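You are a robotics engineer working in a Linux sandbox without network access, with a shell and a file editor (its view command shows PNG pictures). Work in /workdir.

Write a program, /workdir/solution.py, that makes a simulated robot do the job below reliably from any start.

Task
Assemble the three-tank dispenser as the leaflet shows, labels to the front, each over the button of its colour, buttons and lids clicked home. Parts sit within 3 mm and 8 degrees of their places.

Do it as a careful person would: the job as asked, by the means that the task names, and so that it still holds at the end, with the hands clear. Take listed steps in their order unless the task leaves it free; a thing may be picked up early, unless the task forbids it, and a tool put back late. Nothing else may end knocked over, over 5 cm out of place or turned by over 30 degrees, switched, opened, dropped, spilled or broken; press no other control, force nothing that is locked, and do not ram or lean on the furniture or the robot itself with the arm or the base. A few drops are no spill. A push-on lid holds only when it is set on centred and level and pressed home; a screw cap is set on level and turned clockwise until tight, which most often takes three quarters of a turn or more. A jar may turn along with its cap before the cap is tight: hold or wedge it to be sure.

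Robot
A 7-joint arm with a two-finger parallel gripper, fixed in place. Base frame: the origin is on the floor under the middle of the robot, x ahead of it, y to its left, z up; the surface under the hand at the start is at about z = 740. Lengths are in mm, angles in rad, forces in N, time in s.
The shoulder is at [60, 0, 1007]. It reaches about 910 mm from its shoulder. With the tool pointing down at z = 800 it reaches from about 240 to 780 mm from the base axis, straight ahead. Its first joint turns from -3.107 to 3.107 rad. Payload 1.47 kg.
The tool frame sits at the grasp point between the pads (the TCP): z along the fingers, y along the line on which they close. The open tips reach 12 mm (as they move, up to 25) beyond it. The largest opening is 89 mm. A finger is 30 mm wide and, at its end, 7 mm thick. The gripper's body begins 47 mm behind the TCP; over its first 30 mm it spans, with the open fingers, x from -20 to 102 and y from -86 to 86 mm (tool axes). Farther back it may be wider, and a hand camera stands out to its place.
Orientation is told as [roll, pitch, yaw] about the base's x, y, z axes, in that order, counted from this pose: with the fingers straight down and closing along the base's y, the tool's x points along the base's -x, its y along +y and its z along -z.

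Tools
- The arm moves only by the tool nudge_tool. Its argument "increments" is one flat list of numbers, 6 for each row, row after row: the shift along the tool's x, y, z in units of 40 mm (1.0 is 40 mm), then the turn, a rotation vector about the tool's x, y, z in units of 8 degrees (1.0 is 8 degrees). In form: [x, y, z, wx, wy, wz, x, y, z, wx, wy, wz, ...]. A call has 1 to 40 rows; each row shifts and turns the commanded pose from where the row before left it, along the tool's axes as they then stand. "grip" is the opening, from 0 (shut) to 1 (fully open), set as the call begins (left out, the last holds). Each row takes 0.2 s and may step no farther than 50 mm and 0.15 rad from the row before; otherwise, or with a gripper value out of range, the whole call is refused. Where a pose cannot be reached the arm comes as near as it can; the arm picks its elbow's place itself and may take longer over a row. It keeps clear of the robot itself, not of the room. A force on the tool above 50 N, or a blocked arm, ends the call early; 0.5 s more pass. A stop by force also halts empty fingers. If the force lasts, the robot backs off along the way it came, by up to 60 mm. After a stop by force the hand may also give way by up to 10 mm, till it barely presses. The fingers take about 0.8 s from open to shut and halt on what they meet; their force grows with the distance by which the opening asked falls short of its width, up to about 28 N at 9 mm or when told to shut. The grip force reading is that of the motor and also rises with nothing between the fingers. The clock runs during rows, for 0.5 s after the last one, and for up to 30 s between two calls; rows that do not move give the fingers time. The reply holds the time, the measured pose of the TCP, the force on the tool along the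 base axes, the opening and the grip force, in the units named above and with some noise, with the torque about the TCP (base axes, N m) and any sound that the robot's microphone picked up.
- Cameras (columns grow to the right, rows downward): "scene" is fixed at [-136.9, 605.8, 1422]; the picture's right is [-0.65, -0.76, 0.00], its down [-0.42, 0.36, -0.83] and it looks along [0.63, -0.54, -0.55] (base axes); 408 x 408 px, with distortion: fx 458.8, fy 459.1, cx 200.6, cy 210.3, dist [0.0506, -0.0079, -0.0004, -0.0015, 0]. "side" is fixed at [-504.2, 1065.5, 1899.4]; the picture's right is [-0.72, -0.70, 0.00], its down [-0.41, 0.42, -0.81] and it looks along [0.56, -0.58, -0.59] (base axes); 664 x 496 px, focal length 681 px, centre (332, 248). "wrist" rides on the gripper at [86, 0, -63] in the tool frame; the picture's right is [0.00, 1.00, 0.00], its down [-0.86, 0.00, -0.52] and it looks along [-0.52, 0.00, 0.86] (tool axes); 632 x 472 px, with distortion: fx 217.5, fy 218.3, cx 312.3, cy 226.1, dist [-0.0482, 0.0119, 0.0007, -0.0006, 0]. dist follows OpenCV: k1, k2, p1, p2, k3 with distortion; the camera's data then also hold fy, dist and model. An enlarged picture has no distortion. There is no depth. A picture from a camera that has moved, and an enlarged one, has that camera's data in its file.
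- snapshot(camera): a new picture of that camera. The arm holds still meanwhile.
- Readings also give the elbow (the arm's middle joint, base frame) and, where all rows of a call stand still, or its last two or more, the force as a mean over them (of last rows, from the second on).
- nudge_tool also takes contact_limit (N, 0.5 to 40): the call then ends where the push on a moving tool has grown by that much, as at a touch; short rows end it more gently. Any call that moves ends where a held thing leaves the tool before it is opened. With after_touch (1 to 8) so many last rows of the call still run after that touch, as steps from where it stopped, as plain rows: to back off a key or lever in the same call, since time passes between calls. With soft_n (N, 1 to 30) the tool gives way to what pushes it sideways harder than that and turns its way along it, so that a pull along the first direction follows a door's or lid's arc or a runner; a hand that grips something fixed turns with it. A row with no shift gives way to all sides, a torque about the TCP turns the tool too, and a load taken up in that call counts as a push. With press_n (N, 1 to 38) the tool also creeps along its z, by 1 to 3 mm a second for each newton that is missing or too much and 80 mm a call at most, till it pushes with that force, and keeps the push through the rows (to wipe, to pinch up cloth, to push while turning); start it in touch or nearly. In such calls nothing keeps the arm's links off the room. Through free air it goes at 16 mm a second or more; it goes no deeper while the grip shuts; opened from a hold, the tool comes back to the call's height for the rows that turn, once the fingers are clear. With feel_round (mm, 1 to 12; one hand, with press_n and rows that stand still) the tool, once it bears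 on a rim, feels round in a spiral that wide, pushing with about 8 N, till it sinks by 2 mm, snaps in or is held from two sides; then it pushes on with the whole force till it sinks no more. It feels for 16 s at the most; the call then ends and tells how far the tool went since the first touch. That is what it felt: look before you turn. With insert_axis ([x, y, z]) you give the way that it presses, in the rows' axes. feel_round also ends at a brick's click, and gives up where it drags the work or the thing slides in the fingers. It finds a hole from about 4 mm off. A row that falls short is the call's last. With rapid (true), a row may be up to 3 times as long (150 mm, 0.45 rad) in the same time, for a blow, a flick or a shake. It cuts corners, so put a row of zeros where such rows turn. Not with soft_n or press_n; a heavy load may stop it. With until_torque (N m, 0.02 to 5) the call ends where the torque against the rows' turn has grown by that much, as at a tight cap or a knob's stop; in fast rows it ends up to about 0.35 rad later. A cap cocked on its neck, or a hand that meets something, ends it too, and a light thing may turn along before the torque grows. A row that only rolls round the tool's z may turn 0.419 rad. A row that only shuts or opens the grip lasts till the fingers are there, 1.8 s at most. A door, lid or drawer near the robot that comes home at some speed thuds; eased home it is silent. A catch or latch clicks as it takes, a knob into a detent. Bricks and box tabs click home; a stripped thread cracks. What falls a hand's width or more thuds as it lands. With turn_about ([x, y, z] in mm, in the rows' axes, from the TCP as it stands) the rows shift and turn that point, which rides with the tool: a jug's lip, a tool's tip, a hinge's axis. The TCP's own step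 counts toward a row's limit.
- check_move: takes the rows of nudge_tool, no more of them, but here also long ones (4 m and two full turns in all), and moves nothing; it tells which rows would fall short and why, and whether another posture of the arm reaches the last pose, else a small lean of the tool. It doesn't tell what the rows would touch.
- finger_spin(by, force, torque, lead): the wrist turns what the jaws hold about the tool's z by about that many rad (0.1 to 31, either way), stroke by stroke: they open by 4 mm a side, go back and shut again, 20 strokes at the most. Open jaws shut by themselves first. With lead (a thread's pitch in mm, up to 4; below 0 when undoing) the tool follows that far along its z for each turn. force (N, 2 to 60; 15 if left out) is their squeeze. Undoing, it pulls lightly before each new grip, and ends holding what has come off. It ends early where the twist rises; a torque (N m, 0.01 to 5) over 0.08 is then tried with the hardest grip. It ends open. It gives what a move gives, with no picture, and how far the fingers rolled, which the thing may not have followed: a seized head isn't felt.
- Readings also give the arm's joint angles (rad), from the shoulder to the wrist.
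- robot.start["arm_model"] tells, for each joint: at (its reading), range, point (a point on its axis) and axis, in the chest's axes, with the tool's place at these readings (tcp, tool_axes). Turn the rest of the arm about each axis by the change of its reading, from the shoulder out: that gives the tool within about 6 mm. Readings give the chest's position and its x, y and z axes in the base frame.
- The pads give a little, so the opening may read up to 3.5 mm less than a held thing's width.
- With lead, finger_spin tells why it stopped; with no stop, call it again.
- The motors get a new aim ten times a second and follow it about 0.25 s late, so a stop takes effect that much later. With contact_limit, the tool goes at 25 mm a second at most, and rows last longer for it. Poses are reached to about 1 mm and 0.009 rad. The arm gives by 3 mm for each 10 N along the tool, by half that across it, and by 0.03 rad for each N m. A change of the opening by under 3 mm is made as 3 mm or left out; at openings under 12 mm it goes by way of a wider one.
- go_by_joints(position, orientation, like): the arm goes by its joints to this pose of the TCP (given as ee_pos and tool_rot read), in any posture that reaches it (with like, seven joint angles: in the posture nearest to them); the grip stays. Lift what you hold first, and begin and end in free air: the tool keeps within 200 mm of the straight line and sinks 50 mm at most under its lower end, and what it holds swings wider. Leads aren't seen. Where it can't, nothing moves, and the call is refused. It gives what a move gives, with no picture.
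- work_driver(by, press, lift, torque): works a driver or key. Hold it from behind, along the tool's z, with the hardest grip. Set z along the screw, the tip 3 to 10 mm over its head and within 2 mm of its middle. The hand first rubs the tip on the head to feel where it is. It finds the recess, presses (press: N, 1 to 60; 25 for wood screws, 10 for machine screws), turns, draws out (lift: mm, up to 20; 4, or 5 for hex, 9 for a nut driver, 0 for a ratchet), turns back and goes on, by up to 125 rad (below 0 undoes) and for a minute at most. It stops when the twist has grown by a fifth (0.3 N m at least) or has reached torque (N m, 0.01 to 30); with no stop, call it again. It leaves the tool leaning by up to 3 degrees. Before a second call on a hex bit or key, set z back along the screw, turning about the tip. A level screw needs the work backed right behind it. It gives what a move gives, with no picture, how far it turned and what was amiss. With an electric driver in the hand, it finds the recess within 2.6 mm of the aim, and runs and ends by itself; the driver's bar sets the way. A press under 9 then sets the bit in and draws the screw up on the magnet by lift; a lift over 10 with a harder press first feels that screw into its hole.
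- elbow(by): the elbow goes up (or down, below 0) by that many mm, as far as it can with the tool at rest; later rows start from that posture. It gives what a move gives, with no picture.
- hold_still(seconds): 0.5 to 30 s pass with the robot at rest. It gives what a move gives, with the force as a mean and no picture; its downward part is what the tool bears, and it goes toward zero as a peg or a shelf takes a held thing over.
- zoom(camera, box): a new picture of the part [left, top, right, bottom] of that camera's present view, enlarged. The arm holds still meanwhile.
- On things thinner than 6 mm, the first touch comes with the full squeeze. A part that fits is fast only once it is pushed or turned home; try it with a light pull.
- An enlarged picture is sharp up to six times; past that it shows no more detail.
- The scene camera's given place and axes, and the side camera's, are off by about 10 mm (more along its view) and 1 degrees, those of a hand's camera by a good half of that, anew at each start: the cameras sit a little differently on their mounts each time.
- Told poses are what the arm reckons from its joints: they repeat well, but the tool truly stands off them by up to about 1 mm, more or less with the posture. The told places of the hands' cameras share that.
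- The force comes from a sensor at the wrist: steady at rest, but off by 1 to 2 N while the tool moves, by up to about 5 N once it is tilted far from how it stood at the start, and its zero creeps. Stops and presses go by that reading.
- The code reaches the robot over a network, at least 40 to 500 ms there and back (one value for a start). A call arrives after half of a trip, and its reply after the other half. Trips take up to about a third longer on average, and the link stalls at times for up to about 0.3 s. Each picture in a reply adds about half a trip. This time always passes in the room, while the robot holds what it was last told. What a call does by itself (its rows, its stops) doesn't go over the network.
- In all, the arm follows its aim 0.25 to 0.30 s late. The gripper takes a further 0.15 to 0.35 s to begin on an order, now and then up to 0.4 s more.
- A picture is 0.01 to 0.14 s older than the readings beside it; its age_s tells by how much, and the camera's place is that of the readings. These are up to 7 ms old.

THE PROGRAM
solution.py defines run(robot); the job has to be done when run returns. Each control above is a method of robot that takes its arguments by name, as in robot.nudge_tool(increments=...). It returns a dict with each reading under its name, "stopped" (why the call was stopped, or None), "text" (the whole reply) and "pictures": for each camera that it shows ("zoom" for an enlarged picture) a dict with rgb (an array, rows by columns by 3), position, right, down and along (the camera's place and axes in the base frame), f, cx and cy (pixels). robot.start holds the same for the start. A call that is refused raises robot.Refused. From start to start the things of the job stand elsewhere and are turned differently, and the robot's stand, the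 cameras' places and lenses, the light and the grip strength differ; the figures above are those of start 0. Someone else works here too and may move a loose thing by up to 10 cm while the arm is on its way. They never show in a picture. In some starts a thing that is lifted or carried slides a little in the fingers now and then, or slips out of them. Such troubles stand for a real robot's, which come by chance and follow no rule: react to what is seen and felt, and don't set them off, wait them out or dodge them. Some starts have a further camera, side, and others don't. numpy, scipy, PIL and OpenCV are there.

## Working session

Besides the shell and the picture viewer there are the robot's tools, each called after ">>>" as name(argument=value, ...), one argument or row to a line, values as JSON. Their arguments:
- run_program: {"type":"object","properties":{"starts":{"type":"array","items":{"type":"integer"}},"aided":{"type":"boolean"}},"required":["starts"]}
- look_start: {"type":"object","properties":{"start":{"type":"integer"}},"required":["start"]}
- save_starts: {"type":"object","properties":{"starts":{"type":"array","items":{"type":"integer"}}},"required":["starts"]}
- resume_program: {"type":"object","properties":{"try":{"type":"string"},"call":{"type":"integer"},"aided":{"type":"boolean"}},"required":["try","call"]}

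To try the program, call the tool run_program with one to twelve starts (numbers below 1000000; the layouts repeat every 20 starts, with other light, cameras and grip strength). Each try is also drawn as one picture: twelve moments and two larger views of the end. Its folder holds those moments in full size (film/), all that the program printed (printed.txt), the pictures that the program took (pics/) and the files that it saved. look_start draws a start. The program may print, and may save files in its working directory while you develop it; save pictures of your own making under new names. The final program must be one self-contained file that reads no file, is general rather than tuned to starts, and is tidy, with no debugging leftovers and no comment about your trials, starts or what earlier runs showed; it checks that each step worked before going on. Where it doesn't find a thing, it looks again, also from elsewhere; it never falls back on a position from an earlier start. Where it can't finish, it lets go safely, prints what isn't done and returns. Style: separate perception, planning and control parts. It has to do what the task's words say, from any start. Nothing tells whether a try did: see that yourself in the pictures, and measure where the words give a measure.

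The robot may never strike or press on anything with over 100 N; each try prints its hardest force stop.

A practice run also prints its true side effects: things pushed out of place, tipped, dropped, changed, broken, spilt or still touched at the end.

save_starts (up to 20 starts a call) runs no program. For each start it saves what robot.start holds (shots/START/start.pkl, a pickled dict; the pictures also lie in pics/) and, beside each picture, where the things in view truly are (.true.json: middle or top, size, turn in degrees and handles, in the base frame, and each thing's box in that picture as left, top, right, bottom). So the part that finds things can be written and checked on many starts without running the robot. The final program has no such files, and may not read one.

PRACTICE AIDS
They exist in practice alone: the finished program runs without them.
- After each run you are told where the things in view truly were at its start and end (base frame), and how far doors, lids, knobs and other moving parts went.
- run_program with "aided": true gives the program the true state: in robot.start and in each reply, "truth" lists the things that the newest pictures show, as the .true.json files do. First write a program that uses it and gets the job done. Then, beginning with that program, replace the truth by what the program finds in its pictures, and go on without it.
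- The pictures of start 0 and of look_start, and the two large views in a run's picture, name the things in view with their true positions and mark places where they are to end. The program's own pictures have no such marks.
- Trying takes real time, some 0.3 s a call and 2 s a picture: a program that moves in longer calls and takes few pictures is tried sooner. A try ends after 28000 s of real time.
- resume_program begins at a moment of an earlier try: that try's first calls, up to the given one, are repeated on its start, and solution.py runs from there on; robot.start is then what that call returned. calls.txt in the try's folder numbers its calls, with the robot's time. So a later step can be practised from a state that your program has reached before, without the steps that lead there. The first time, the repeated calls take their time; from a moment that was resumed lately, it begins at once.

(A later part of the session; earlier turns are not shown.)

```bash
cd /workdir && cat src/30_vision.py
```

```text
# ======================================================================================
# Perception: pictures, and fitting shapes to their edges
# ======================================================================================

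CAMERA_IN_TOOL = np.array([[0.0, -0.85586, -0.51721, 86.2],
                           [1.0, 0.0, 0.0, 0.0],
                           [0.0, -0.51721, 0.85586, -63.9],
                           [0.0, 0.0, 0.0, 1.0]])
POSE_NOISE = np.array([0.3, 0.3, 0.3, 0.0008, 0.0008, 0.0008])
ROUGH_NOISE = np.array([2.0, 2.0, 2.0, 0.003, 0.003, 0.003])
MOUNT_FREEDOM = np.array([6.0, 6.0, 10.0, 0.015, 0.015, 0.015])
FINE = (2, 1.5, 1, 0.7, 0.5, 0.4)   # how far edges are looked for, round by round, from close by
TABLE_HEIGHT = 740.0


class Rig:
    """A camera's told place on the tool, and the offset (mount) of its true place from the told one."""

    def __init__(self):
        self.place, self.mount, self._readings = CAMERA_IN_TOOL, np.eye(4), []

    def note(self, tool, camera):
        self._readings.append(untwist(inverse(tool @ CAMERA_IN_TOOL) @ camera))
        self.place = CAMERA_IN_TOOL @ twist(np.median(self._readings, 0))


class View:
    """An undistorted picture with its camera. For the wrist camera, the hand is masked out."""

    def __init__(self, picture, rig, tool=None, gap=None):
        self.f, self.centre = picture["f"], np.array([picture["cx"], picture["cy"]]) - 0.5
        self.told = np.eye(4)
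        axes = np.stack([picture[k] for k in ("right", "down", "along")], 1)
        self.told[:3, :3] = Rotation.from_matrix(axes).as_matrix()
        self.told[:3, 3] = picture["position"]
        self.rig = rig
        self.rgb = np.ascontiguousarray(picture["rgb"][..., :3])
        self.size = np.array(self.rgb.shape[1::-1])
        self.valid = np.ones(self.rgb.shape[:2], np.uint8)
        if np.any(picture.get("dist", 0)):
            ideal = np.array([[self.f, 0, self.centre[0]], [0, self.f, self.centre[1]], [0, 0, 1]])
            lens = ideal.copy()
            lens[1, 1] = picture.get("fy", self.f)
            maps = cv2.initUndistortRectifyMap(lens, np.array(picture["dist"], float), None, ideal,
                                               tuple(map(int, self.size)), cv2.CV_32FC1)
            self.rgb = cv2.remap(self.rgb, *maps, cv2.INTER_CUBIC)
            self.valid = cv2.remap(self.valid, *maps, cv2.INTER_NEAREST)
        if tool is not None:
            rig.note(tool, self.told)
            self.valid &= 1 - self.silhouette(hand_shape(gap), tool, grow=3.0)
        self._tones, self._slopes = None, {}

    @property
    def camera(self):
        return self.told @ self.rig.mount

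    @property
    def tool(self):
        return self.told @ inverse(self.rig.place)

    @property
    def tones(self):
        """Log brightness and two log colour ratios: shade changes only the first."""
        if self._tones is None:
            log = np.log(cv2.GaussianBlur(self.rgb.astype(np.float32), (0, 0), 0.9) + 12)
            ratios = np.dstack([log[..., 0] - log[..., 2],
                                log[..., 1] - (log[..., 0] + log[..., 2]) / 2])
            self._tones = np.dstack([log.mean(2), cv2.GaussianBlur(ratios, (0, 0), 0.7)])
        return self._tones

    def slopes(self, blur):
        """The tones' slopes to the right and downward, at this blur."""
        if blur not in self._slopes:
            tones = cv2.GaussianBlur(self.tones * np.float32((1.0, 1.5, 1.5)), (0, 0), blur)
            self._slopes[blur] = [cv2.Sobel(tones, -1, 1 - k, k) for k in (0, 1)]
        return self._slopes[blur]

    def without(self, placed):
        """The same view, with the outlines of some placed shapes masked out."""
        view = copy.copy(self)
        view.valid = self.valid.copy()
        for shape, pose in placed:
            others = [other for other in placed if other[0] is not shape or other[1] is not pose]
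            for x, y in self.pixels(outline(self, shape, pose, others, 2.0)[0]).round().astype(int):
                cv2.circle(view.valid, (int(x), int(y)), 2, 0, -1)
        return view

    def with_hand(self):
        """The same view, without the hand masked out."""
        view = copy.copy(self)
        view.valid = np.ones_like(self.valid)
        return view

    def pixels(self, local):
        return self.f * local[..., :2] / np.maximum(local[..., 2:], 1.0) + self.centre

    def project(self, points):
        return self.pixels(apply(inverse(self.camera), points))

    def ground(self, pixels, height):
        """Where the rays through these pixels meet a level plane."""
        rays = np.c_[(np.asarray(pixels) - self.centre) / self.f, np.ones(len(pixels))]
        rays = rays @ self.camera[:3, :3].T
        eye = self.camera[:3, 3]
        return eye + rays * (height - eye[2]) / np.minimum(rays[:, 2:], -0.05)

    def sees(self, pixels):
        return sample(self.valid, pixels, cv2.INTER_NEAREST, cv2.BORDER_CONSTANT) > 0

    def silhouette(self, shape, pose, grow=0.0):
        mask = np.zeros(self.rgb.shape[:2], np.uint8)
        to_camera = inverse(self.camera) @ pose
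        for piece in shape:
            local = apply(to_camera, piece.points)
            if piece.solid and local[:, 2].max() > 5:
                local[:, 2] = local[:, 2].clip(5)
                rim = (piece.radius + grow) / local[:, None, 2:] * self.f * OCTAGON
                points = (self.pixels(local)[:, None] + rim).reshape(-1, 2).clip(-2e4, 2e4)
                hull = cv2.convexHull((points * 8).round().astype(np.int32))
                cv2.fillConvexPoly(mask, hull, 1, shift=3)
        return mask


OCTAGON = np.array([(np.cos(a), np.sin(a)) for a in np.arange(8) * np.pi / 4])


def sample(image, pixels, how=cv2.INTER_LINEAR, border=cv2.BORDER_REPLICATE):
    """Image values at an array of pixel places."""
    flat = np.asarray(pixels, np.float32).reshape(-1, 2)
    padded = np.zeros((len(flat) // 512 + 1, 512, 2), np.float32)
    padded.reshape(-1, 2)[:len(flat)] = flat.clip(-3e4, 3e4)
    values = cv2.remap(image, padded, None, how, borderMode=border)
    return values.reshape(-1, *image.shape[2:])[:len(flat)].reshape(
        *np.shape(pixels)[:-1], *image.shape[2:])


def hidden(view, points, blockers):
    """Tells which points (base frame) lie behind any of the placed shapes."""
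    behind = np.zeros(len(points), bool)
    for shape, pose in blockers:
        back = inverse(pose)
        eye, local = apply(back, view.camera[:3, 3]), apply(back, points)
        for piece in shape:
            if piece.solid:
                behind |= piece.hides(eye, local)
    return behind


def outline(view, shape, pose, blockers=(), spacing=6.0):
    """Visible points on the outlines of a shape's pieces, in the camera's axes, with normals."""
    to_camera = inverse(view.camera) @ pose
    points, normals, owners = [], [], []
    for index, piece in enumerate(shape):
        local = apply(to_camera, piece.points)
        if not piece.drawn or local[:, 2].min() < 15:
            continue
        flat = view.pixels(local)
        ring = cv2.convexHull(flat.astype(np.float32), returnPoints=False).ravel()
        ring = np.r_[ring, ring[0]]
        sides = np.diff(flat[ring], axis=0)
        ends = np.r_[0, np.cumsum(np.linalg.norm(sides, axis=1))]
        along = np.arange(spacing / 2, ends[-1], spacing)
        side = np.searchsorted(ends, along) - 1
        first, second = local[ring[side]], local[ring[side + 1]]
        part = ((along - ends[side]) / (ends[side + 1] - ends[side]))[:, None]
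        part = part * first[:, 2:] / (part * first[:, 2:] + (1 - part) * second[:, 2:])
        out = np.cross(second, first)
        out /= np.linalg.norm(out, axis=1, keepdims=True)
        points.append(first + part * (second - first) + piece.radius * out)
        normals.append(out[:, :2] / np.linalg.norm(out[:, :2], axis=1, keepdims=True))
        owners.append(np.full(len(side), index))
    if not points:
        return np.zeros((0, 3)), np.zeros((0, 2)), np.zeros(0, int)
    points, normals, owners = map(np.concatenate, (points, normals, owners))
    keep = view.sees(view.pixels(points))
    points, normals, owners = points[keep], normals[keep], owners[keep]
    placed = apply(view.camera, points)
    keep = ~hidden(view, placed, blockers)
    for index, piece in enumerate(shape):
        keep &= (owners == index) | ~hidden(view, placed, [([piece], pose)])
    return points[keep], normals[keep], owners[keep]


def edge_profiles(view, pixels, normals, reach):
    """Edge strength (0 to 1) at each whole-pixel step along the normals."""
    steps = np.arange(-reach - 1, reach + 2)[None, :, None, None]
    across = np.array([-2.0, 0.0, 2.0])[None, None, :, None]
    tangents = normals[:, ::-1] * (1, -1)
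    places = pixels[:, None, None] + steps * normals[:, None, None] + across * tangents[:, None, None]
    tones = sample(view.tones, places).mean(2)
    slope = np.linalg.norm((tones[:, 2:] - tones[:, :-2]) * (1.0, 1.5, 1.5), axis=2)
    return slope / (slope + 0.08)


def match_edges(view, points, normals, width):
    """For each outline point, the offset (px) of the likeliest edge near it, and its strength."""
    reach = int(2.5 * width) + 2
    strength = edge_profiles(view, view.pixels(points), normals, reach)
    middle = strength[:, 1:-1]
    peaks = (middle >= strength[:, :-2]) & (middle > strength[:, 2:])
    offsets = np.arange(1 - reach, reach)
    clear = (middle - 0.22).clip(0) * peaks
    best = np.argmax(clear * np.exp(-0.5 * (offsets / width) ** 2), 1)
    rows = np.arange(len(points))
    low, top, high = (strength[rows, best + k] for k in range(3))
    fine = (0.5 * (low - high) / np.minimum(low - 2 * top + high, -1e-6)).clip(-0.5, 0.5)
    return offsets[best] + fine, (clear[rows, best] / 0.4).clip(0, 1)


def pixel_slopes(view, points, normals):
    """How far outline points move along their normals for a twist in the camera's axes."""
    depth = points[:, 2:]
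    slope = np.c_[normals, -(normals * points[:, :2]).sum(1, keepdims=True) / depth] * view.f / depth
    return np.c_[slope, np.cross(points, slope)]


def view_equations(view, shape, pose, blockers, width, noise):
    """Normal equations for the shape's twist in one camera's axes, and how well it fits there."""
    points, normals, _ = outline(view, shape, pose, blockers)
    if len(points) < 8:
        return np.zeros((6, 6)), np.zeros(6), 0, 0.0
    width_px = max(width * view.f / np.median(points[:, 2]), 0.8)
    offset, strength = match_edges(view, points, normals, width_px)
    weight = strength * (1 - (offset / (2.5 * width_px + 0.5)) ** 2).clip(0) ** 2
    slopes = pixel_slopes(view, points, normals)
    scaled = slopes.T * weight / (1.0 + width_px) ** 2
    matrix, vector = scaled @ slopes, scaled @ offset
    damp = np.linalg.inv(np.eye(6) + matrix * noise ** 2)
    return damp @ matrix, damp @ vector, len(points), weight.sum()


@dataclass
class Fit:
    pose: np.ndarray
    match: float
    points: int
    spread: np.ndarray


def fit_shape(views, shape, guess, freedom, widths, blockers=(), axes=None, noise=POSE_NOISE,
              finger_views=()):
    """Moves a shape from its guessed pose until its outlines lie on the pictures' edges.

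    freedom: how far it may be off along and about each of the axes (its own by default).
    widths: how far (mm) edges are looked for, round by round.
    finger_views: views of the open fingers. With them, the shared mount is corrected too.
    """
    calibrate = bool(finger_views)
    axes = guess if axes is None else axes
    offset = inverse(axes) @ guess
    frame, rig = axes.copy(), views[0].rig
    prior = 1 / np.r_[freedom, MOUNT_FREEDOM if calibrate else np.full(6, 1e-7)].clip(1e-7) ** 2
    for width in widths:
        matrix = np.diag(prior)
        vector = -prior * np.r_[untwist(inverse(axes) @ frame), untwist(rig.mount) * calibrate]
        count = agree = 0
        for view in views:
            m, v, n, good = view_equations(view, shape, frame @ offset, blockers, width, noise)
            chain = np.hstack([adjoint(inverse(view.camera) @ frame), -np.eye(6)])
            matrix += chain.T @ m @ chain
            vector += chain.T @ v
            count, agree = count + n, agree + good
        for view in finger_views:
            m, v, _, _ = view_equations(view, FINGER_TIPS, view.tool, (), 0.7 * width, POSE_NOISE)
            matrix[6:, 6:] += m
            vector[6:] -= v
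        step = np.linalg.solve(matrix, vector)
        frame = frame @ twist(step[:6])
        if calibrate:
            rig.mount = rig.mount @ twist(step[6:])
    spread = np.sqrt(np.diag(np.linalg.inv(matrix))[:6])
    return Fit(frame @ offset, agree / max(count, 1), count, spread)


def edge_scores(view, points, normals, step):
    """The mean edge strength under each of several sets of outline points."""
    blur = 1.4 ** max(round(np.log(0.5 * step * view.f / np.median(points[..., 2])) / np.log(1.4)), -1)
    pixels = view.pixels(points)
    slope = sum(sample(image, pixels) * normals[:, k:k + 1].astype(np.float32)
                for k, image in enumerate(view.slopes(blur)))
    contrast = np.linalg.norm(slope, axis=-1) * np.hypot(blur, 1.2) * 0.3
    return (contrast / (contrast + 0.25) * view.sees(pixels)).mean(-1)


def search_shape(views, shape, guess, spans, step, yaws=(0.0,), blockers=(), axes=None):
    """Tries a shape on a grid of places round its guessed pose; gives the pose that fits best.

    The grid lies along the axes (the shape's own by default), and the yaws are about their z.
    """
    axes = guess if axes is None else axes
    steps = [np.arange(-(span // step), span // step + 1) * step for span in spans]
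    offsets = np.array(list(itertools.product(*steps))) @ axes[:3, :3].T
    poses = [axes @ turn(z=yaw) @ inverse(axes) @ guess for yaw in yaws]
    scores = np.zeros((len(poses), len(offsets)))
    for (row, pose), view in itertools.product(enumerate(poses), views):
        points, normals, _ = outline(view, shape, pose, blockers)
        if len(points) >= 8:
            some = slice(None, None, len(points) // 200 + 1)
            moved = points[some] + (offsets @ view.camera[:3, :3])[:, None]
            scores[row] += edge_scores(view, moved, normals[some], step) * min(len(points), 200)
    row, column = np.unravel_index(scores.argmax(), scores.shape)
    return shift(*offsets[column]) @ poses[row]


def find_mount(views, shape, guess):
    """Sets the shared mount roughly, so that views from several sides agree on a shape's place."""
    middle = corners_of(shape).mean(0)
    rows = [np.c_[np.eye(3), np.zeros((3, 3))] / 8, [[0, 0, 0, 0, 0, 1 / 4]]]
    values = [np.zeros(3), [TABLE_HEIGHT / 4]]
    for view in views:
        pose = search_shape([view], shape, guess, (21, 21, 18), 3.0)
        fit = fit_shape([view], shape, pose, (4, 4, 4, 0.01, 0.01, 0.02), (3, 2, 1.5, 1), noise=0.0)
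        weight = max(fit.match - 0.35, 0.01) * 2
        rows.append(weight * np.c_[-view.camera[:3, :3], np.eye(3)])
        values.append(weight * (apply(fit.pose, middle) - guess[:3, :3] @ middle))
    solution = np.linalg.lstsq(np.vstack(rows), np.concatenate(values), rcond=None)[0]
    views[0].rig.mount = views[0].rig.mount @ shift(*solution[:3])
    return shift(*solution[3:] - guess[:3, 3]) @ guess
```

```bash
cd /workdir && cat src/40_scene.py
```

```text
# ======================================================================================
# Perception: the table, the housing, the leaflet and the loose parts
# ======================================================================================

@dataclass
class Table:
    """The top's axes (x to the back, the origin under the robot) and its edges in them."""
    axes: np.ndarray
    low: np.ndarray
    high: np.ndarray

    @property
    def height(self):
        return self.axes[2, 3]

    def inside(self, points):
        """How far points lie within the edges."""
        flat = apply(inverse(self.axes), points)[..., :2]
        return np.minimum(flat - self.low, self.high - flat).min(-1)

    def grid(self, cell, height=0.0):
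        """The middles of square cells over the top, in the base frame."""
        xs, ys = (np.arange(a, b, cell) for a, b in zip(self.low, self.high))
        return apply(self.axes, np.stack(np.meshgrid(xs, ys, [height], indexing="ij"), -1)[:, :, 0])


def wood_tone(views, table):
    """The tones of the warmest colour that covers much of this area."""
    tones = []
    for view in views:
        pixels = view.project(table.grid(12.0))
        tones.append(sample(view.tones, pixels)[view.sees(pixels)])
    tones = np.concatenate(tones)
    counts, edges = np.histogram(tones[:, 1], 150, (-1, 2))
    counts = ndimage.gaussian_filter1d(counts.astype(float), 2.0)
    peaks = (counts == ndimage.maximum_filter1d(counts, 9)) & (counts > 0.006 * len(tones))
    warmest = edges[np.flatnonzero(peaks)[-1]] + 0.01
    return np.median(tones[np.abs(tones[:, 1] - warmest) < 0.06], 0)


def cover_of(tones, wood):
    """How sure it is (0 to 1) that tones belong to something other than wood, lit or in shade."""
    light, warm, green = np.moveaxis(tones - wood, -1, 0)
    warm = warm - 0.15 * light.clip(-0.8, 0)
    odd = np.maximum.reduce([-warm / 0.16, warm / 0.3, np.abs(green) / 0.08, -light / 1.3])
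    return (2 * odd - 1.5).clip(0, 1).astype(np.float32)


def cover_map(view, wood):
    return cv2.morphologyEx(cover_of(view.tones, wood), cv2.MORPH_CLOSE, np.ones((5, 5)))


def colour(tones, wood):
    """How far tones lie from grey and from wood, and their hues."""
    warm, green = tones[..., 1] - wood[1] + 0.45, tones[..., 2] - wood[2] + 0.03
    return np.hypot(green, 0.4 * (warm - warm.clip(-0.2, 0.55))), np.arctan2(green, 0.6 * warm)


def main_hue(strength, hue):
    return float(np.angle((strength ** 3 * np.exp(1j * hue)).sum()))


def tones_on(views, points, blockers):
    """What the views show at those of the points that they have in sight."""
    tones = [np.zeros((0, 3))]
    for view in views:
        pixels = view.project(points)
        tones.append(sample(view.tones, pixels)[view.sees(pixels) & ~hidden(view, points, blockers)])
    return np.concatenate(tones)


def inner_points(shape):
    return np.concatenate([piece.points + part * (piece.points.mean(0) - piece.points)
                           for piece in shape if piece.solid for part in (0.2, 0.35, 0.5)])


def find_table(groups, height):
    """The rectangle round the largest patch of wood; each group of views is from one camera."""
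    area = Table(shift(z=height), np.array([-500.0, -1100.0]), np.array([1100.0, 1100.0]))
    cells = area.grid(4.0)
    seen = np.zeros(cells.shape[:2], np.uint8)
    for views in groups:
        wood = wood_tone(views, Table(area.axes, np.array([200.0, -500.0]), np.array([750.0, 500.0])))
        for view in views:
            pixels = view.project(cells)
            seen |= view.sees(pixels) & (sample(cover_map(view, wood), pixels) < 0.3)
    patches, _ = ndimage.label(ndimage.binary_opening(seen, iterations=4))
    sizes = np.bincount(patches.ravel())[1:]
    points = cells[np.isin(patches, 1 + np.flatnonzero(sizes > 0.2 * sizes.max()))][:, :2]
    middle = points.mean(0)
    yaws = np.arctan2(middle[1], middle[0]) + deg(np.arange(-45, 45, 0.25))
    spans = np.ptp(points[ConvexHull(points).vertices] @ [np.cos(yaws), np.sin(yaws)], axis=0)
    axes = shift(z=height) @ turn(z=yaws[np.argmin(spans)])
    flat = points @ axes[:2, :2]
    return Table(axes, flat.min(0) - 3, flat.max(0) + 3)


class Survey:
    """Pictures from above, merged into maps of what stands on the table."""

    CELL = 2.0

    def __init__(self, views, table):
        self.views, self.table = views, table
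        self.wood = wood_tone(views, table)
        self.covers = [cover_map(view, self.wood) for view in views]
        self.cells = table.grid(self.CELL)
        self.layer = functools.lru_cache(maxsize=None)(self._layer)

    def _layer(self, height):
        """How sure it is that each cell is filled at this height: no view sees wood through it."""
        filled = np.ones(self.cells.shape[:2], np.float32)
        for view, cover in zip(self.views, self.covers):
            pixels = view.project(self.cells + height * UP)
            filled = np.minimum(filled, np.where(view.sees(pixels), sample(cover, pixels), 1))
        return filled

    def nearest(self, pose, count, blockers=()):
        """The views that have a place in sight from nearest by."""
        point = pose[None, :3, 3] + 8 * UP
        views = [view for view in self.views
                 if view.sees(view.project(point))[0] and not hidden(view, point, blockers)[0]]
        return sorted(views, key=lambda view: apart(view.camera, pose))[:count]

    def mean_over(self, image, inside, yaw, size):
        """For each cell, the image's mean over a region (told by a test) that is placed there."""
        steps = np.arange(-(size // self.CELL), size // self.CELL + 1) * self.CELL
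        kernel = inside(np.stack(np.meshgrid(steps, steps, [0.0], indexing="ij"), -1)[:, :, 0]
                        @ turn(z=yaw)[:3, :3]).astype(np.float32)
        return cv2.filter2D(image, -1, kernel / kernel.sum(), borderType=cv2.BORDER_CONSTANT)

    def peaks(self, scores, yaws, count, least, spacing):
        """The poses with the best scores, one score map for each yaw."""
        best, which = np.max(scores, 0), np.argmax(scores, 0)
        found = []
        while len(found) < count and best.max() > least:
            cell = np.unravel_index(best.argmax(), best.shape)
            yaw = heading(self.table.axes) + yaws[which[cell]]
            found.append((shift(*self.cells[cell]) @ turn(z=yaw), float(best[cell])))
            best[np.linalg.norm(self.cells - self.cells[cell], axis=2) < spacing] = -1
        return found

    def find_fixture(self, shape, xs, ys):
        """Fits a large shape where its footprint is filled, with wood before and beside it."""
        def within(grow):
            return lambda p: ((p[..., 0] > xs[0] - grow) & (p[..., 0] < xs[1])
                              & (p[..., 1] > ys[0] - grow) & (p[..., 1] < ys[1] + grow))
        floor, yaws = self.layer(2.0), deg(np.arange(-24, 25, 3))
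        size = np.hypot(max(np.abs(xs)), max(np.abs(ys))) + 25
        scores = [self.mean_over(floor, within(0), yaw, size) * 2
                  - self.mean_over(floor, lambda p: within(14)(p) & ~within(2)(p), yaw, size) - 1
                  for yaw in yaws]
        for pose, _ in self.peaks(scores, yaws, 5, 0.2, 30):
            views = self.nearest(pose, 4)
            if not views:
                continue
            pose = search_shape(views, shape, pose, (16, 16, 24), 4.0, deg([-3, -1, 1, 3]))
            fit = fit_shape(views, shape, pose, (8, 8, 8, 0, 0, 0.05), (4, 3, 3, 2, 2), noise=ROUGH_NOISE)
            if fit.match > 0.5:
                return fit.pose
        return None

    def find_housing(self):
        return self.find_fixture(HOUSING, (-84.6, 45.4), (-140, 140))

    def find_leaflet(self):
        return self.find_fixture(LEAFLET, (0, 60), (-SHEET_WIDTH / 2, SHEET_WIDTH / 2))

    def footprint(self, placed, height, grow=0.0):
        """Marks the cells that placed shapes fill at this height."""
        mask = np.zeros(self.cells.shape[:2], bool)
        for shape, pose in placed:
            reach = max(np.linalg.norm(piece.points, axis=1).max() for piece in shape) + grow + 5
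            near = np.linalg.norm(self.cells - pose[:3, 3], axis=2) < reach
            mask[near] |= depth_in(shape, apply(inverse(pose), self.cells[near] + height * UP)) < grow
        return mask

    def guesses(self, kind, tilt, known):
        """Parts at the places where what fills the table looks most like their section."""
        shape, back = SHAPES[kind], inverse(resting(kind, tilt))
        height = apply(resting(kind, tilt), corners_of(shape))[:, 2].max() / 2 if tilt else SECTION_AT[kind]
        layer = self.layer(height) * ~self.footprint(known, 2.0, 2.0) * ~self.footprint(known, height, 2.0)
        yaws = deg(np.arange(0, RESTS[kind][tilt] or 1, 5 if kind == "tray" else 15))
        size = np.linalg.norm(apply(resting(kind, tilt), corners_of(shape))[:, :2], axis=1).max() + 16

        def within(low, high):
            return lambda p: np.abs(depth_in(shape, apply(back, p + height * UP)) - (low + high) / 2) < (high - low) / 2
        scores = [self.mean_over(layer, within(-14, -0.5), yaw, size)
                  - 0.6 * self.mean_over(layer, within(3, 9), yaw, size) for yaw in yaws]
        return [lying(kind, ground, tilt) for ground, _ in self.peaks(scores, yaws, 12, 0.35, 24)]

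    def find_parts(self, wanted, fixed, fallen):
        """Finds up to the wanted number of each kind on the table, the larger kinds first."""
        things = []
        for kind in filter(wanted.get, SECTION_AT):
            known, found = fixed + [thing.placed for thing in things], []
            for tilt in RESTS[kind] if fallen else [0]:
                period = RESTS[kind][tilt]
                yaws = turns(kind, 4 if kind == "tray" else period / 2 if period <= 90 else 21)
                if period == 360 and kind != "tray":
                    yaws = np.r_[yaws, yaws + np.pi]
                found += [examine(self.nearest(guess.ground, 4, known), guess, self.wood, known, (6, 6, 0), yaws)
                          for guess in self.guesses(kind, tilt, known)]
            things += self.best_of(found, wanted[kind], known)
        return things

    def search_ledges(self, kind, count, ledges, known):
        """Finds parts by their edges alone, in some boxes (each as its axes and half sizes)."""
        masked, found = functools.lru_cache(maxsize=None)(lambda view: view.without(known)), []
        for axes, spans in ledges:
            tiles = np.ceil(np.array(spans[:2]) / 22).astype(int)
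            halves = spans[:2] / tiles
            for cell, tilt in itertools.product(np.ndindex(*tiles), RESTS[kind]):
                ground = axes @ shift(*(2 * np.array(cell) + 1 - tiles) * halves)
                views = [masked(view) for view in self.nearest(ground @ shift(z=12), 4)]
                found.append(examine(views, lying(kind, ground, tilt), self.wood, known, (*halves + 2, spans[2]),
                                     turns(kind, RESTS[kind][tilt] / 2, 1.7), on_ledge=True))
        return self.best_of([thing for thing in found if thing and thing.match > 0.55], count, known)

    def best_of(self, found, count, known):
        """The things that fit best, of those that are not in each other or in anything known."""
        taken = []
        for thing in sorted(filter(None, found), key=lambda thing: 0.05 * bool(thing.tilt) - thing.match):
            inner = apply(thing.pose, inner_points(SHAPES[thing.kind]))
            others = known + [(SHAPES[other.kind], other.pose) for other in taken]
            if len(taken) < count and self.table.inside(inner).min() > -10 and all(
                    np.mean(depth_in(shape, apply(inverse(pose), inner)) < 0) < 0.04 for shape, pose in others):
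                taken.append(thing)
        return taken


# For each kind, the height at which its section is looked for.
SECTION_AT = {"tray": 6.0, "tank": 8.0, "lid": 8.0, "valve": 36.0, "button": 13.0, "ring": 4.0}


def depth_in(shape, points):
    return np.min([piece.depth(points) for piece in shape if piece.solid], 0)


@dataclass(eq=False)
class Thing:
    kind: str
    pose: np.ndarray
    hue: float = None
    tilt: int = 0
    match: float = 0.0

    @property
    def placed(self):
        return OPEN_TRAY if self.kind == "tray" else SHAPES[self.kind], self.pose

    @property
    def corners(self):
        return apply(self.pose, corners_of(SHAPES[self.kind]))

    @property
    def ground(self):
        """Axes on the surface under it."""
        return self.pose @ inverse(resting(self.kind, self.tilt))

    def at(self, pose):
        return replace(self, pose=pose)


def lying(kind, ground, tilt):
    return Thing(kind, ground @ resting(kind, tilt), tilt=tilt)


def turns(kind, swing, coarse=1.0):
    """The turns to try on a part, up to a swing in degrees either way."""
    count = int(np.ceil(swing / coarse / (2 if kind == "tray" else 7)))
    return deg(np.linspace(-swing, swing, 2 * count + 1))


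def examine(views, guess, wood, blockers, spans, yaws, on_ledge=False):
    """The part that the views show near a guessed one, or None. On a ledge it need not lie level."""
    if not views:
        return None
    shape = [piece for piece in SHAPES[guess.kind] if piece is not LABEL]
    guess = guess.at(search_shape(views, shape, guess.pose, spans, 3.0 if on_ledge else 2.0, yaws,
                                  () if on_ledge else blockers, guess.ground))
    freedom = (4, 4, 4 * on_ledge, 0.15 * on_ledge, 0.15 * on_ledge, 0.15 * (len(yaws) > 1))
    widths = (3, 3, 2, 2, 1.5, 1, 1, 0.7) if on_ledge else (2, 1.5, 1, 1, 0.7)
    fit = fit_shape(views, shape, guess.pose, freedom, widths, blockers, guess.ground)
    return recognise(views, replace(guess, pose=fit.pose, match=fit.match * min(fit.points / 30, 1)), wood, blockers)


def recognise(views, thing, wood, blockers):
    """Gives back a fitted thing if its edges and its colour bear it out; else None."""
    kind, shape = thing.kind, SHAPES[thing.kind]
    tones = tones_on(views, apply(thing.pose, inner_points(shape[:1] if kind == "button" else shape)), blockers)
    if len(tones) < 10:
        return None
    strength, hue = colour(tones, wood)
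    light = np.percentile(tones[:, 0], 25 if kind == "ring" else 50) - wood[0]
    thing.notes = (round(float(thing.match), 2), round(float(cover_of(tones, wood).mean()), 2), round(float(light), 2), round(float(np.median(strength)), 2))
    DEBUG.append(thing)
    if (thing.match < (0.35 if kind == "tank" else 0.45) or cover_of(tones, wood).mean() < 0.7
            or (np.median(strength) > 0.13) != (kind == "button") or (light > -0.3 if kind == "ring" else light < -1.0)):
        return None
    return replace(thing, hue=main_hue(strength, hue)) if kind == "button" else thing

DEBUG = []

def find_in_fingers(view, held, blockers):
    """The pose of a held part, which may have slid and, if it hangs to one side, tipped; or None."""
    shape, before, pads = SHAPES[held.kind], view.tool @ held.pose, view.tool @ shift(z=15)
    lever = np.linalg.norm((apply(before, middle_of(shape)) - pads[:3, 3])[:2])
    swing = 24 if lever > 18 else 6
    slid = search_shape([view], shape, shift(z=-9) @ before, (13, 13, 0), 1.0, deg(np.arange(-swing, swing + 1, 3)),
                        blockers, shift(z=-9) @ pads @ turn(x=np.pi / 2))
    freedom = (1.5, 0.4, 1.5, 0.005, 0.04, 0.04 if held.kind == "lid" else 0.004)
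    fit, other = (fit_shape([view], shape, guess, freedom, FINE, blockers, pads, 0.0) for guess in (before, slid))
    LOG("  hold", round(fit.match, 2), fit.points, SHOW(inverse(before) @ fit.pose), "| slid", round(other.match, 2), other.points, SHOW(inverse(before) @ other.pose), "SLID" * bool(other.match > fit.match + 0.07))
    fit = other if other.match > fit.match + 0.07 else fit
    return fit.pose if fit.match > (0.82 if held.kind == "button" else 0.55) else None


def hole_shown(views, tank, blockers):
    """How well the views that face a tank's base aslant show the hole in it; middling if none does."""
    shown = []
    for view in views:
        eye = apply(inverse(tank.pose), view.camera[:3, 3])
        points, normals, _ = outline(view, TANK_HOLE, tank.pose, blockers, 2.0)
        if 0.35 < -eye[2] / np.linalg.norm(eye) < 0.97 and len(points) > 8:
            shown.append(match_edges(view, points, normals, 0.8 * view.f / np.linalg.norm(eye))[1].mean())
    LOG("  hole", tank.tilt, np.round(shown, 2).tolist())
    return np.median(shown or [0.25])


def right_end_up(views, tank, blockers):
    """A tank's outline hardly tells its ends apart, but the hole in its base does."""
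    ground = tank.ground @ turn(z=np.pi * (tank.tilt == 90))
    other = replace(lying("tank", ground, 180 - tank.tilt), match=tank.match)
    return max(tank, other, key=lambda thing: hole_shown(views, thing, blockers) + 0.1 * (thing.tilt == 0))


def read_label(views, tank, wood, blockers):
    """The tank with its label to the front and with that label's hue.

    If the views show no label, it has no hue, and the side that they show worst is its front.
    """
    grid = np.array([(-25.0, y, z) for y in np.linspace(-17, 17, 9) for z in (32, 35, 38, 54, 57, 60)])
    sides = [tank.pose @ turn(z=quarter * np.pi / 2) for quarter in range(4)]
    best, read, shown = 0.08, None, np.zeros(4)
    for view, (side, pose) in itertools.product(views, enumerate(sides)):
        eye = apply(inverse(pose), view.camera[:3, 3]) - grid.mean(0)
        facing = -eye[0] / np.linalg.norm(eye)
        strength, hue = colour(tones_on([view], apply(pose, grid), blockers), wood)
        shown[side] = max(shown[side], facing * len(strength))
        share = (strength > 0.11).sum() / len(grid)
        if share > 0.5 and share * facing > best:
            best, read = share * facing, replace(tank, pose=pose, hue=main_hue(strength, hue))
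    return read or replace(tank, pose=sides[shown.argmin()], hue=None)


def read_leaflet(views, leaflet, wood, blockers):
    """The hues of the three bays, left to right, from the leaflet's view from above; or None."""
    ys, zs = np.arange(70, -70, -0.7), np.arange(-37, 38, 0.7)
    middle = leaflet @ SHEET_PLAN
    points = apply(middle, np.stack(np.meshgrid([-1.0], ys, zs, indexing="ij"), -1).reshape(-1, 3))
    tones = np.tile(wood, (len(points), 1))
    for view in sorted(views, key=lambda view: -(inverse(middle) @ view.camera)[0, 3] / apart(middle, view.camera) ** 2):
        pixels = view.project(points)
        clear = view.sees(pixels) & ~hidden(view, points, blockers)
        tones[clear] = sample(view.tones, pixels)[clear]
    strength, hue = colour(tones.reshape(len(ys), len(zs), 3), wood)
    patches, count = ndimage.label(ndimage.binary_opening(strength > 0.12, iterations=3))
    if count != len(BAY_Y):
        return None
    return [main_hue(strength[patches == k], hue[patches == k]) for k in range(1, count + 1)]


@dataclass
class Scene:
    """What is known of the room."""
    table: Table
    housing: np.ndarray = None
    leaflet: np.ndarray = None
    wood: np.ndarray = None
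    loose: list = field(default_factory=list)
    fitted: dict = field(default_factory=dict)   # by kind and bay

    def built(self, but=None):
        return [(HOUSING, self.housing)] + [thing.placed for key, thing in self.fitted.items() if key != but]

    def fixtures(self):
        """What the hand has to keep off. Whatever lies behind or beside the table counts as wall."""
        (front, right), (back, left) = self.table.low, self.table.high
        room = [box(xs, ys, (-50, 1500)) for xs, ys in (
            ((back + 10, back + 500), (right - 500, left + 500)),
            ((-500, back + 10), (right - 500, right - 10)), ((-500, back + 10), (left + 60, left + 500)))]
        if self.leaflet is None:
            return [(room, self.table.axes), self.layer(SHEET_LENGTH + 5)]
        return [(room, self.table.axes), (LEAFLET, self.leaflet), *self.built()]

    def layer(self, height):
        """A block that covers the table up to this height."""
        return [box(*zip(self.table.low, self.table.high), (-50, height))], self.table.axes

    def everything(self, but=None):
        return [(LEAFLET, self.leaflet), *self.built(),
                *(thing.placed for thing in self.loose if thing is not but)]

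    def changed(self, view, around, radius=200.0):
        """Tells whether a view shows bare wood where a loose thing near a point should be."""
        for thing in self.loose:
            tones = tones_on([view], apply(thing.pose, inner_points(SHAPES[thing.kind])), ())
            if (np.linalg.norm(thing.pose[:3, 3] - around) < radius and len(tones) > 20
                    and cover_of(tones, self.wood).mean() < 0.5):
                LOG("  gone", thing.kind, thing.pose[:3, 3], cover_of(tones, self.wood).mean())
                return True
        return False
```

```bash
cd /workdir && sed -n 1,300p src/50_planning.py
```

```text
# ======================================================================================
# Planning: postures, clearances, grasps and routes
# ======================================================================================

class Kinematics:
    """The arm's model, for telling what it reaches and which way round the hand has to turn."""

    def __init__(self, start):
        model, chest = start["arm_model"], shift(*start["chest position"])
        chest[:3, :3] = np.array(start["chest axes"]).T
        self.zero, self.limits = np.array(model["at"]), np.array(model["range"]).T
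        self.points = apply(chest, model["point"])
        self.axes = np.array(model["axis"]) @ chest[:3, :3].T
        self.axes /= np.linalg.norm(self.axes, axis=1, keepdims=True)
        self.tool = chest @ shift(*model["tcp"])
        self.tool[:3, :3] = Rotation.from_matrix(
            chest[:3, :3] @ np.array(model["tool_axes"]).T).as_matrix()
        self.shoulder = self.points[0]

    def forward(self, angles):
        """Tool poses, joint points and joint axes for rows of joint angles."""
        count = len(angles)
        vectors = (angles - self.zero)[..., None] * self.axes
        turns = Rotation.from_rotvec(vectors.reshape(-1, 3)).as_matrix().reshape(count, 7, 3, 3)
        chain, step = np.tile(np.eye(4), (2, count, 1, 1))
        points, axes = np.empty((2, count, 7, 3))
        for joint, (point, axis) in enumerate(zip(self.points, self.axes)):
            points[:, joint] = chain[:, :3, :3] @ point + chain[:, :3, 3]
            axes[:, joint] = chain[:, :3, :3] @ axis
            step[:, :3, :3], step[:, :3, 3] = turns[:, joint], point - turns[:, joint] @ point
            chain = chain @ step
        return chain @ self.tool, points, axes

    def solve(self, poses, seeds, rounds=24):
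        """Joint angles from these seeds for these poses, and how awkward each is (inf: no reach)."""
        poses, angles = np.array(poses), np.array(seeds, float)
        low, high = self.limits
        for firmness in np.geomspace(30, 3e4, rounds):
            tools, points, axes = self.forward(angles)
            twisted = poses[:, :3, :3] @ tools[:, :3, :3].transpose(0, 2, 1)
            error = np.c_[(poses - tools)[:, :3, 3] / 300, Rotation.from_matrix(twisted).as_rotvec()]
            slopes = np.dstack([np.cross(axes, tools[:, None, :3, 3] - points) / 300, axes])
            strain = angles.clip(low + 0.45, high - 0.45) - angles
            matrix = firmness * slopes @ slopes.transpose(0, 2, 1)
            matrix += np.eye(7) * (0.5 + ELBOW_PULL + 12 * (strain != 0))[:, None]
            vector = firmness * slopes @ error[..., None]
            vector += (12 * strain - ELBOW_PULL * angles)[..., None]
            step = np.linalg.solve(matrix, vector)[..., 0]
            angles += step / np.maximum(np.abs(step).max(1, keepdims=True) / 0.35, 1)
        strain = np.abs(angles.clip(low + 0.45, high - 0.45) - angles)
        reached = (np.linalg.norm(error, axis=1) < 4e-3) & (strain.max(1) < 0.3) & (angles[:, 5] > -0.7)
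        return angles, np.where(reached, 3 * strain.sum(1) + 0.5 * np.abs(angles[:, 4]), np.inf)

    def bearing(self, points):
        return np.arctan2(points[..., 1] - self.shoulder[1], points[..., 0] - self.shoulder[0])

    def roll(self, poses, near=0.0):
        """About the last joint's angle with the elbow upright, wound as near as can be to a given one."""
        yaw = np.arctan2(-poses[..., 0, 1], poses[..., 1, 1])
        return near + wrap(self.bearing(poses[..., :3, 3]) - yaw + np.pi - near)

    def postures(self, poses, now):
        """For each pose an elbow-up posture, with the last joint wound the easier way."""
        poses = np.array(poses)
        bearing, roll = self.bearing(poses[:, :3, 3]), self.roll(poses)
        seeds = np.tile([0, 0, 0, 1.3, 0, 1.3, 0], (2, len(poses), 1))
        seeds[..., 6] = roll, roll - 2 * np.pi * np.sign(roll)
        swivel = 2 * (seeds[..., 6] - seeds[..., 6].clip(-2.6, 2.6)).clip(-0.5, 0.5)
        seeds[..., 0], seeds[..., 2], seeds[..., 4] = bearing - swivel, swivel, 0.6 * swivel
        angles, cost = self.solve(np.concatenate([poses, poses]), seeds.reshape(-1, 7))
        angles, cost = angles.reshape(2, -1, 7), cost.reshape(2, -1)
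        best = np.argmin(cost + 0.25 * np.abs(angles - now).max(2), 0), np.arange(len(poses))
        return angles[best], cost[best]

    def plain_postures(self, bearing, now):
        """Postures with the upper arm and the tool upright, high over the table."""
        return [np.array([bearing + aside, 0, 0, bend, 0, np.pi - bend, np.clip(now[6], -1.6, 1.6)])
                for bend in (1.85, 1.5) for aside in (0.35, 0.6, 0.0, 0.85)]


ELBOW_PULL = np.array([0, 0, 0.25, 0, 1.0, 0, 0])


@functools.lru_cache(maxsize=None)
def skin(piece, spacing=7.0):
    """Points spread over a solid piece's surface."""
    points = [piece.points]
    for corners in piece.points[ConvexHull(piece.points).simplices]:
        count = int(np.linalg.norm(corners - np.roll(corners, 1, 0), axis=1).max() / spacing) + 1
        parts = [(i, j, count - i - j) for i in range(count + 1) for j in range(count + 1 - i)]
        points.append(np.array(parts) @ corners / count)
    points = np.concatenate(points)
    points = points[np.unique((points / spacing * 1.5).round(), axis=0, return_index=True)[1]]
    return points + piece.radius * np.sign(points - piece.points.mean(0))


def shape_points(shape):
    return np.concatenate([skin(piece) for piece in shape if piece.solid])


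def hand_points(gap, held=None):
    """Points on the hand and on what it holds (a shape and its pose), in the tool's axes."""
    points = [skin(piece, 12.0 if piece in HAND_BODY else 6.0) for piece in hand_shape(gap)]
    return np.concatenate(points + ([apply(held[1], shape_points(held[0]))] if held else []))


class Obstacles:
    """Placed shapes, ready for distance checks."""

    def __init__(self, placed):
        self.pieces = []
        for shape, pose in placed:
            for piece in shape:
                if piece.solid:
                    corners = apply(pose, piece.points)
                    self.pieces.append((piece.planes @ inverse(pose), corners.min(0) - piece.radius,
                                        corners.max(0) + piece.radius))

    def clearance(self, points, least=30.0):
        """The least distance of the points from the shapes, up to a limit."""
        low, high = points.min(0), points.max(0)
        for planes, near, far in self.pieces:
            if least > 0 and (near - least < high).all() and (far + least > low).all():
                close = points[((points > near - least) & (points < far + least)).all(1)]
                if len(close):
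                    least = min(least, (close @ planes[:, :3].T + planes[:, 3]).max(1).min())
        return least

    def along(self, poses, points, least=30.0, step=20.0):
        """The same for points that are carried along straight lines through the poses."""
        least = self.clearance(apply(poses[-1], points), least)
        for a, b in zip(poses, poses[1:]):
            for part in np.linspace(0, 1, int(apart(a, b) / step) + 1, endpoint=False):
                least = self.clearance(apply(between(a, b, part), points), least)
        return least


class Relief:
    """The height of the highest thing over each cell of the table and of the room round it."""

    CELL, CORNER, SIZE = 4.0, np.array([-500.0, -1200.0]), (425, 600)

    def __init__(self, placed, floor):
        self.heights = np.full(self.SIZE, floor, np.float32)
        for planes, near, far in Obstacles(placed).pieces:
            low, high = (self.cell_of(corner).clip(0, self.SIZE) for corner in (near, far + self.CELL))
            cells = np.stack(np.meshgrid(*map(np.arange, low, high), indexing="ij"), -1)
            rooms = -((cells + 0.5) * self.CELL + self.CORNER) @ planes[:, :2].T - planes[:, 3]
            steep = np.where(planes[:, 2] < 0, -1, 1) * np.maximum(np.abs(planes[:, 2]), 1e-6)
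            tops, bottoms = (rooms / steep)[..., steep > 0].min(-1), (rooms / steep)[..., steep < 0].max(-1)
            patch = self.heights[low[0]:high[0], low[1]:high[1]]
            patch[:] = np.maximum(patch, np.where(tops >= bottoms, tops, floor))

    def cell_of(self, points):
        return ((points[..., :2] - self.CORNER) / self.CELL).astype(int)

    def widened(self, margin):
        relief, size = copy.copy(self), 2 * round(margin / self.CELL) + 1
        relief.heights = cv2.dilate(self.heights, cv2.getStructuringElement(cv2.MORPH_ELLIPSE, (size, size)))
        return relief

    def lift(self, clouds):
        """How far each cloud of points has to be raised to lie on top of everything."""
        cells = self.cell_of(clouds).clip(0, np.array(self.SIZE) - 1)
        return (self.heights[cells[..., 0], cells[..., 1]] - clouds[..., 2]).max(-1)


class Course:
    """The hand's way between two poses by two corners: x, y and the part of the turn done there."""

    PARTS = np.linspace(0, 1, 97)

    def __init__(self, kinematics, scene, start, goal, rolls, points, load):
        self.kinematics, self.table, self.rolls, self.load = kinematics, scene.table, rolls, load
        self.start, self.goal = start, goal
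        self.swing = np.diff(kinematics.bearing(np.array([start, goal])[:, :3, 3]))[0] - (rolls[1] - rolls[0])
        self.tip = untwist(inverse(start) @ turn(z=-self.swing) @ goal)[3:]
        self.sweep = 110 * np.hypot(self.swing, np.linalg.norm(self.tip))
        self.turns = np.array([self.turned(part)[:3, :3] for part in self.PARTS])
        keep = np.unique(np.concatenate([underside(points @ self.turns[k].T) for k in (0, 48, -1)]))
        self.bodies = (points[keep] @ self.turns.transpose(0, 2, 1)).astype(np.float32)
        relief = Relief(scene.fixtures() + [thing.placed for thing in scene.loose], scene.table.height)
        self.tight, self.wide = relief.widened(4), relief.widened(14 if load is not None else 24)
        self.least = self.table.height + (FREE_AIR if load is None else 0) - self.bodies[..., 2].min(1)

    def turned(self, part):
        return turn(z=part * self.swing) @ shift(*-self.start[:3, 3]) @ self.start @ turn(*part * self.tip)

    def track(self, corners):
        """Rows of x, y, z and the part of the turn along a way, and what that way costs."""
        corners = np.vstack([[*self.start[:2, 3], 0], corners, [*self.goal[:2, 3], 1]])
        marks = np.r_[0, np.cumsum(np.linalg.norm(np.diff(corners, axis=0) * (1, 1, self.sweep), axis=1))]
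        along = np.linspace(0, marks[-1], int(marks[-1] / 10) + 2)
        x, y, part = (np.interp(along, marks, column) for column in corners.T)
        which = (part * (len(self.PARTS) - 1)).round().astype(int)
        clouds = self.bodies[which] + np.c_[x, y, 0 * x][:, None].astype(np.float32)
        tight, wide = self.tight.lift(clouds), self.wide.lift(clouds)
        near_end = np.minimum(along, along[-1] - along) < 28
        end = np.where(along < 28, 0, -1)
        level = np.array([self.start[2, 3], self.goal[2, 3]])[end]
        tight = np.where(near_end & (tight[end] > level + 400), level, tight)   # it starts or ends by a wall
        narrow = wide > tight + 130
        z = np.where(narrow | near_end, tight, wide)
        z = np.maximum(z + (CARRY_GAP if self.load is not None else 25), self.least[which])
        z[[0, -1]] = np.maximum(z[[0, -1]], (self.start[2, 3], self.goal[2, 3]))
        z = (z - (2.0 if self.load is not None else 0.8) * np.abs(along - along[:, None])).max(1)
        rows = np.c_[x, y, z, part]
        rows = np.vstack([[*self.start[:3, 3], 0], rows, [*self.goal[:3, 3], 1]])
        steps = np.linalg.norm(np.diff(rows, axis=0) * (1, 1, 1, self.sweep), axis=1)
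        price = 1 + self.risk(rows, self.turns[np.r_[0, which, -1]]) + 25 * np.r_[0, narrow, 0]
        return rows, steps @ (price[1:] + price[:-1]) / 2

    def risk(self, rows, turns):
        """What speaks against each place: the arm's limits, and how far a load would fall."""
        kinematics, places = self.kinematics, rows[:, :3]
        wrist = places - 270 * turns[:, :, 2] - kinematics.shoulder
        bearing = kinematics.bearing(places)
        roll = self.rolls[0] + bearing - bearing[0] - rows[:, 3] * self.swing
        risk = 0
        for value, limit in ((np.linalg.norm(wrist, axis=1), 660), (100 * np.abs(roll), 300),
                             (-np.linalg.norm(wrist[:, :2], axis=1), -300),
                             (-np.linalg.norm((places - kinematics.shoulder)[:, :2], axis=1), -300)):
            risk = risk + (value - max(limit, value[0], value[-1])).clip(0)
        if self.load is not None:
            middle = places + turns @ self.load.mean(0)
            fall = places[:, 2] + (turns[:, 2] @ self.load.T).min(1) - self.table.height
            risk += fall.clip(0) / 25 + (50 + fall.clip(0, 80) - self.table.inside(middle)).clip(0) / 15
        return risk

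    def best(self):
        """The poses of the cheapest way that a search finds."""
        ends = np.array([[*self.start[:2, 3], 0], [*self.goal[:2, 3], 1]])
        corners = np.linspace(*ends, 4)[1:3]
        rows, cost = self.track(corners)
        direct = apart(self.start, self.goal) + self.sweep
        chance = np.random.default_rng(0)
        for spread in np.geomspace(1, 0.06, 400) if self.load is not None or cost > 1.3 * direct + 300 else ():
            trial = corners + chance.normal(size=(2, 3)) * (160, 160, 0.6) * spread * (chance.random((2, 1)) < 0.75)
            trial[:, 2] = np.sort(trial[:, 2].clip(0, 1))
            other, price = self.track(trial)
            if price < cost - 1:
                corners, rows, cost = trial, other, price
        marks = np.r_[0, np.cumsum(np.linalg.norm(np.diff(rows, axis=0) * (1, 1, 1, self.sweep), axis=1) + 1e-6)]
        pace = np.maximum(np.diff(marks) / (15 if self.load is not None else 32), np.diff(rows[:, 3]) * self.sweep / 14)
        times = np.r_[0, np.cumsum(pace)]
        moments = np.unique(np.concatenate([np.linspace(times[a], times[b], int(times[b] - times[a]) + 2)
                                            for a, b in ((0, 1), (1, -2), (-2, -1))]))[1:]
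        return [shift(*row[:3]) @ self.turned(row[3])
                for row in np.transpose([np.interp(moments, times, column) for column in rows.T])]


def underside(points, cell=8.0):
    """The numbers of the lowest point over each cell."""
    order = np.argsort(points[:, 2])
    return order[np.unique((points[order, :2] / cell).round(), axis=0, return_index=True)[1]]


def viewpoint(target, distance, yaw, tilt):
    """The hand's pose from which the camera looks at the target from this far."""
    pose = hand_pose((0, 0, 0), yaw, tilt)
    return shift(*(target - apply(pose @ CAMERA_IN_TOOL, (0, 0, distance)))) @ pose


def overhead_views(table, shoulder, x, y):
    """Poses for looking straight down on a place of the table, the nearest first."""
    place = apply(table.axes, (x, y, 0))
    out = (place - shoulder) * (1, 1, 0)
    reach = np.linalg.norm(out)
    return [viewpoint(place + out * (radius / reach - 1), 455, heading(table.axes) + np.pi, deg(31))
            for radius in np.linspace(max(reach, 410), 520, 4)]


@dataclass(frozen=True)
class Handling:
    """How a kind of part is held and put in. Places are in the part's or the housing's axes."""
    width: float     # between the pads
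    tips: float      # height of the lowest finger corner over the part's base
    middle: tuple    # x and z of the point at which the pads bear
    yaws: tuple      # the hand's possible turns about the part, in degrees
    seat: tuple      # x and z of the part's place in the housing
    entry: tuple     # x and z from the seat: two free stops on the way in
    rim: float       # how far before the seat a part that misses is stopped
    press: tuple     # the opening, and x and z of the finger tips, for pressing it home
    across: tuple    # the width, and x and z of the pads, for taking it when it has fallen over
    clicks: bool = False

    @property
    def way(self):
        """The direction in which the part goes home at last."""
        return np.array([1.0, 0.0, 0.0]) if self.entry[-1][0] else -UP


ANY_YAW = tuple(range(-165, 181, 15))
HANDLING = {
    "tray": Handling(width=14, tips=3, middle=(-65, 13), yaws=(0, 180), seat=(-19.6, PLATE_TOP),
                     entry=((-100, 13), (-5, 12)), rim=7, press=(0, -90, 8), across=()),
    "button": Handling(width=26, tips=3, middle=(-7, 13), yaws=(0, 180), seat=(-46, 71),
                       entry=((-24, 0), (-17, 0)), rim=12, press=(0, -25, 4), across=(26, 0, 13), clicks=True),
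    "valve": Handling(width=12, tips=43, middle=(0, 51), yaws=ANY_YAW, seat=(0, 68),
                      entry=((0, 45), (0, 35)), rim=30, press=(0, 0, 60), across=(36, 0, 36)),
```

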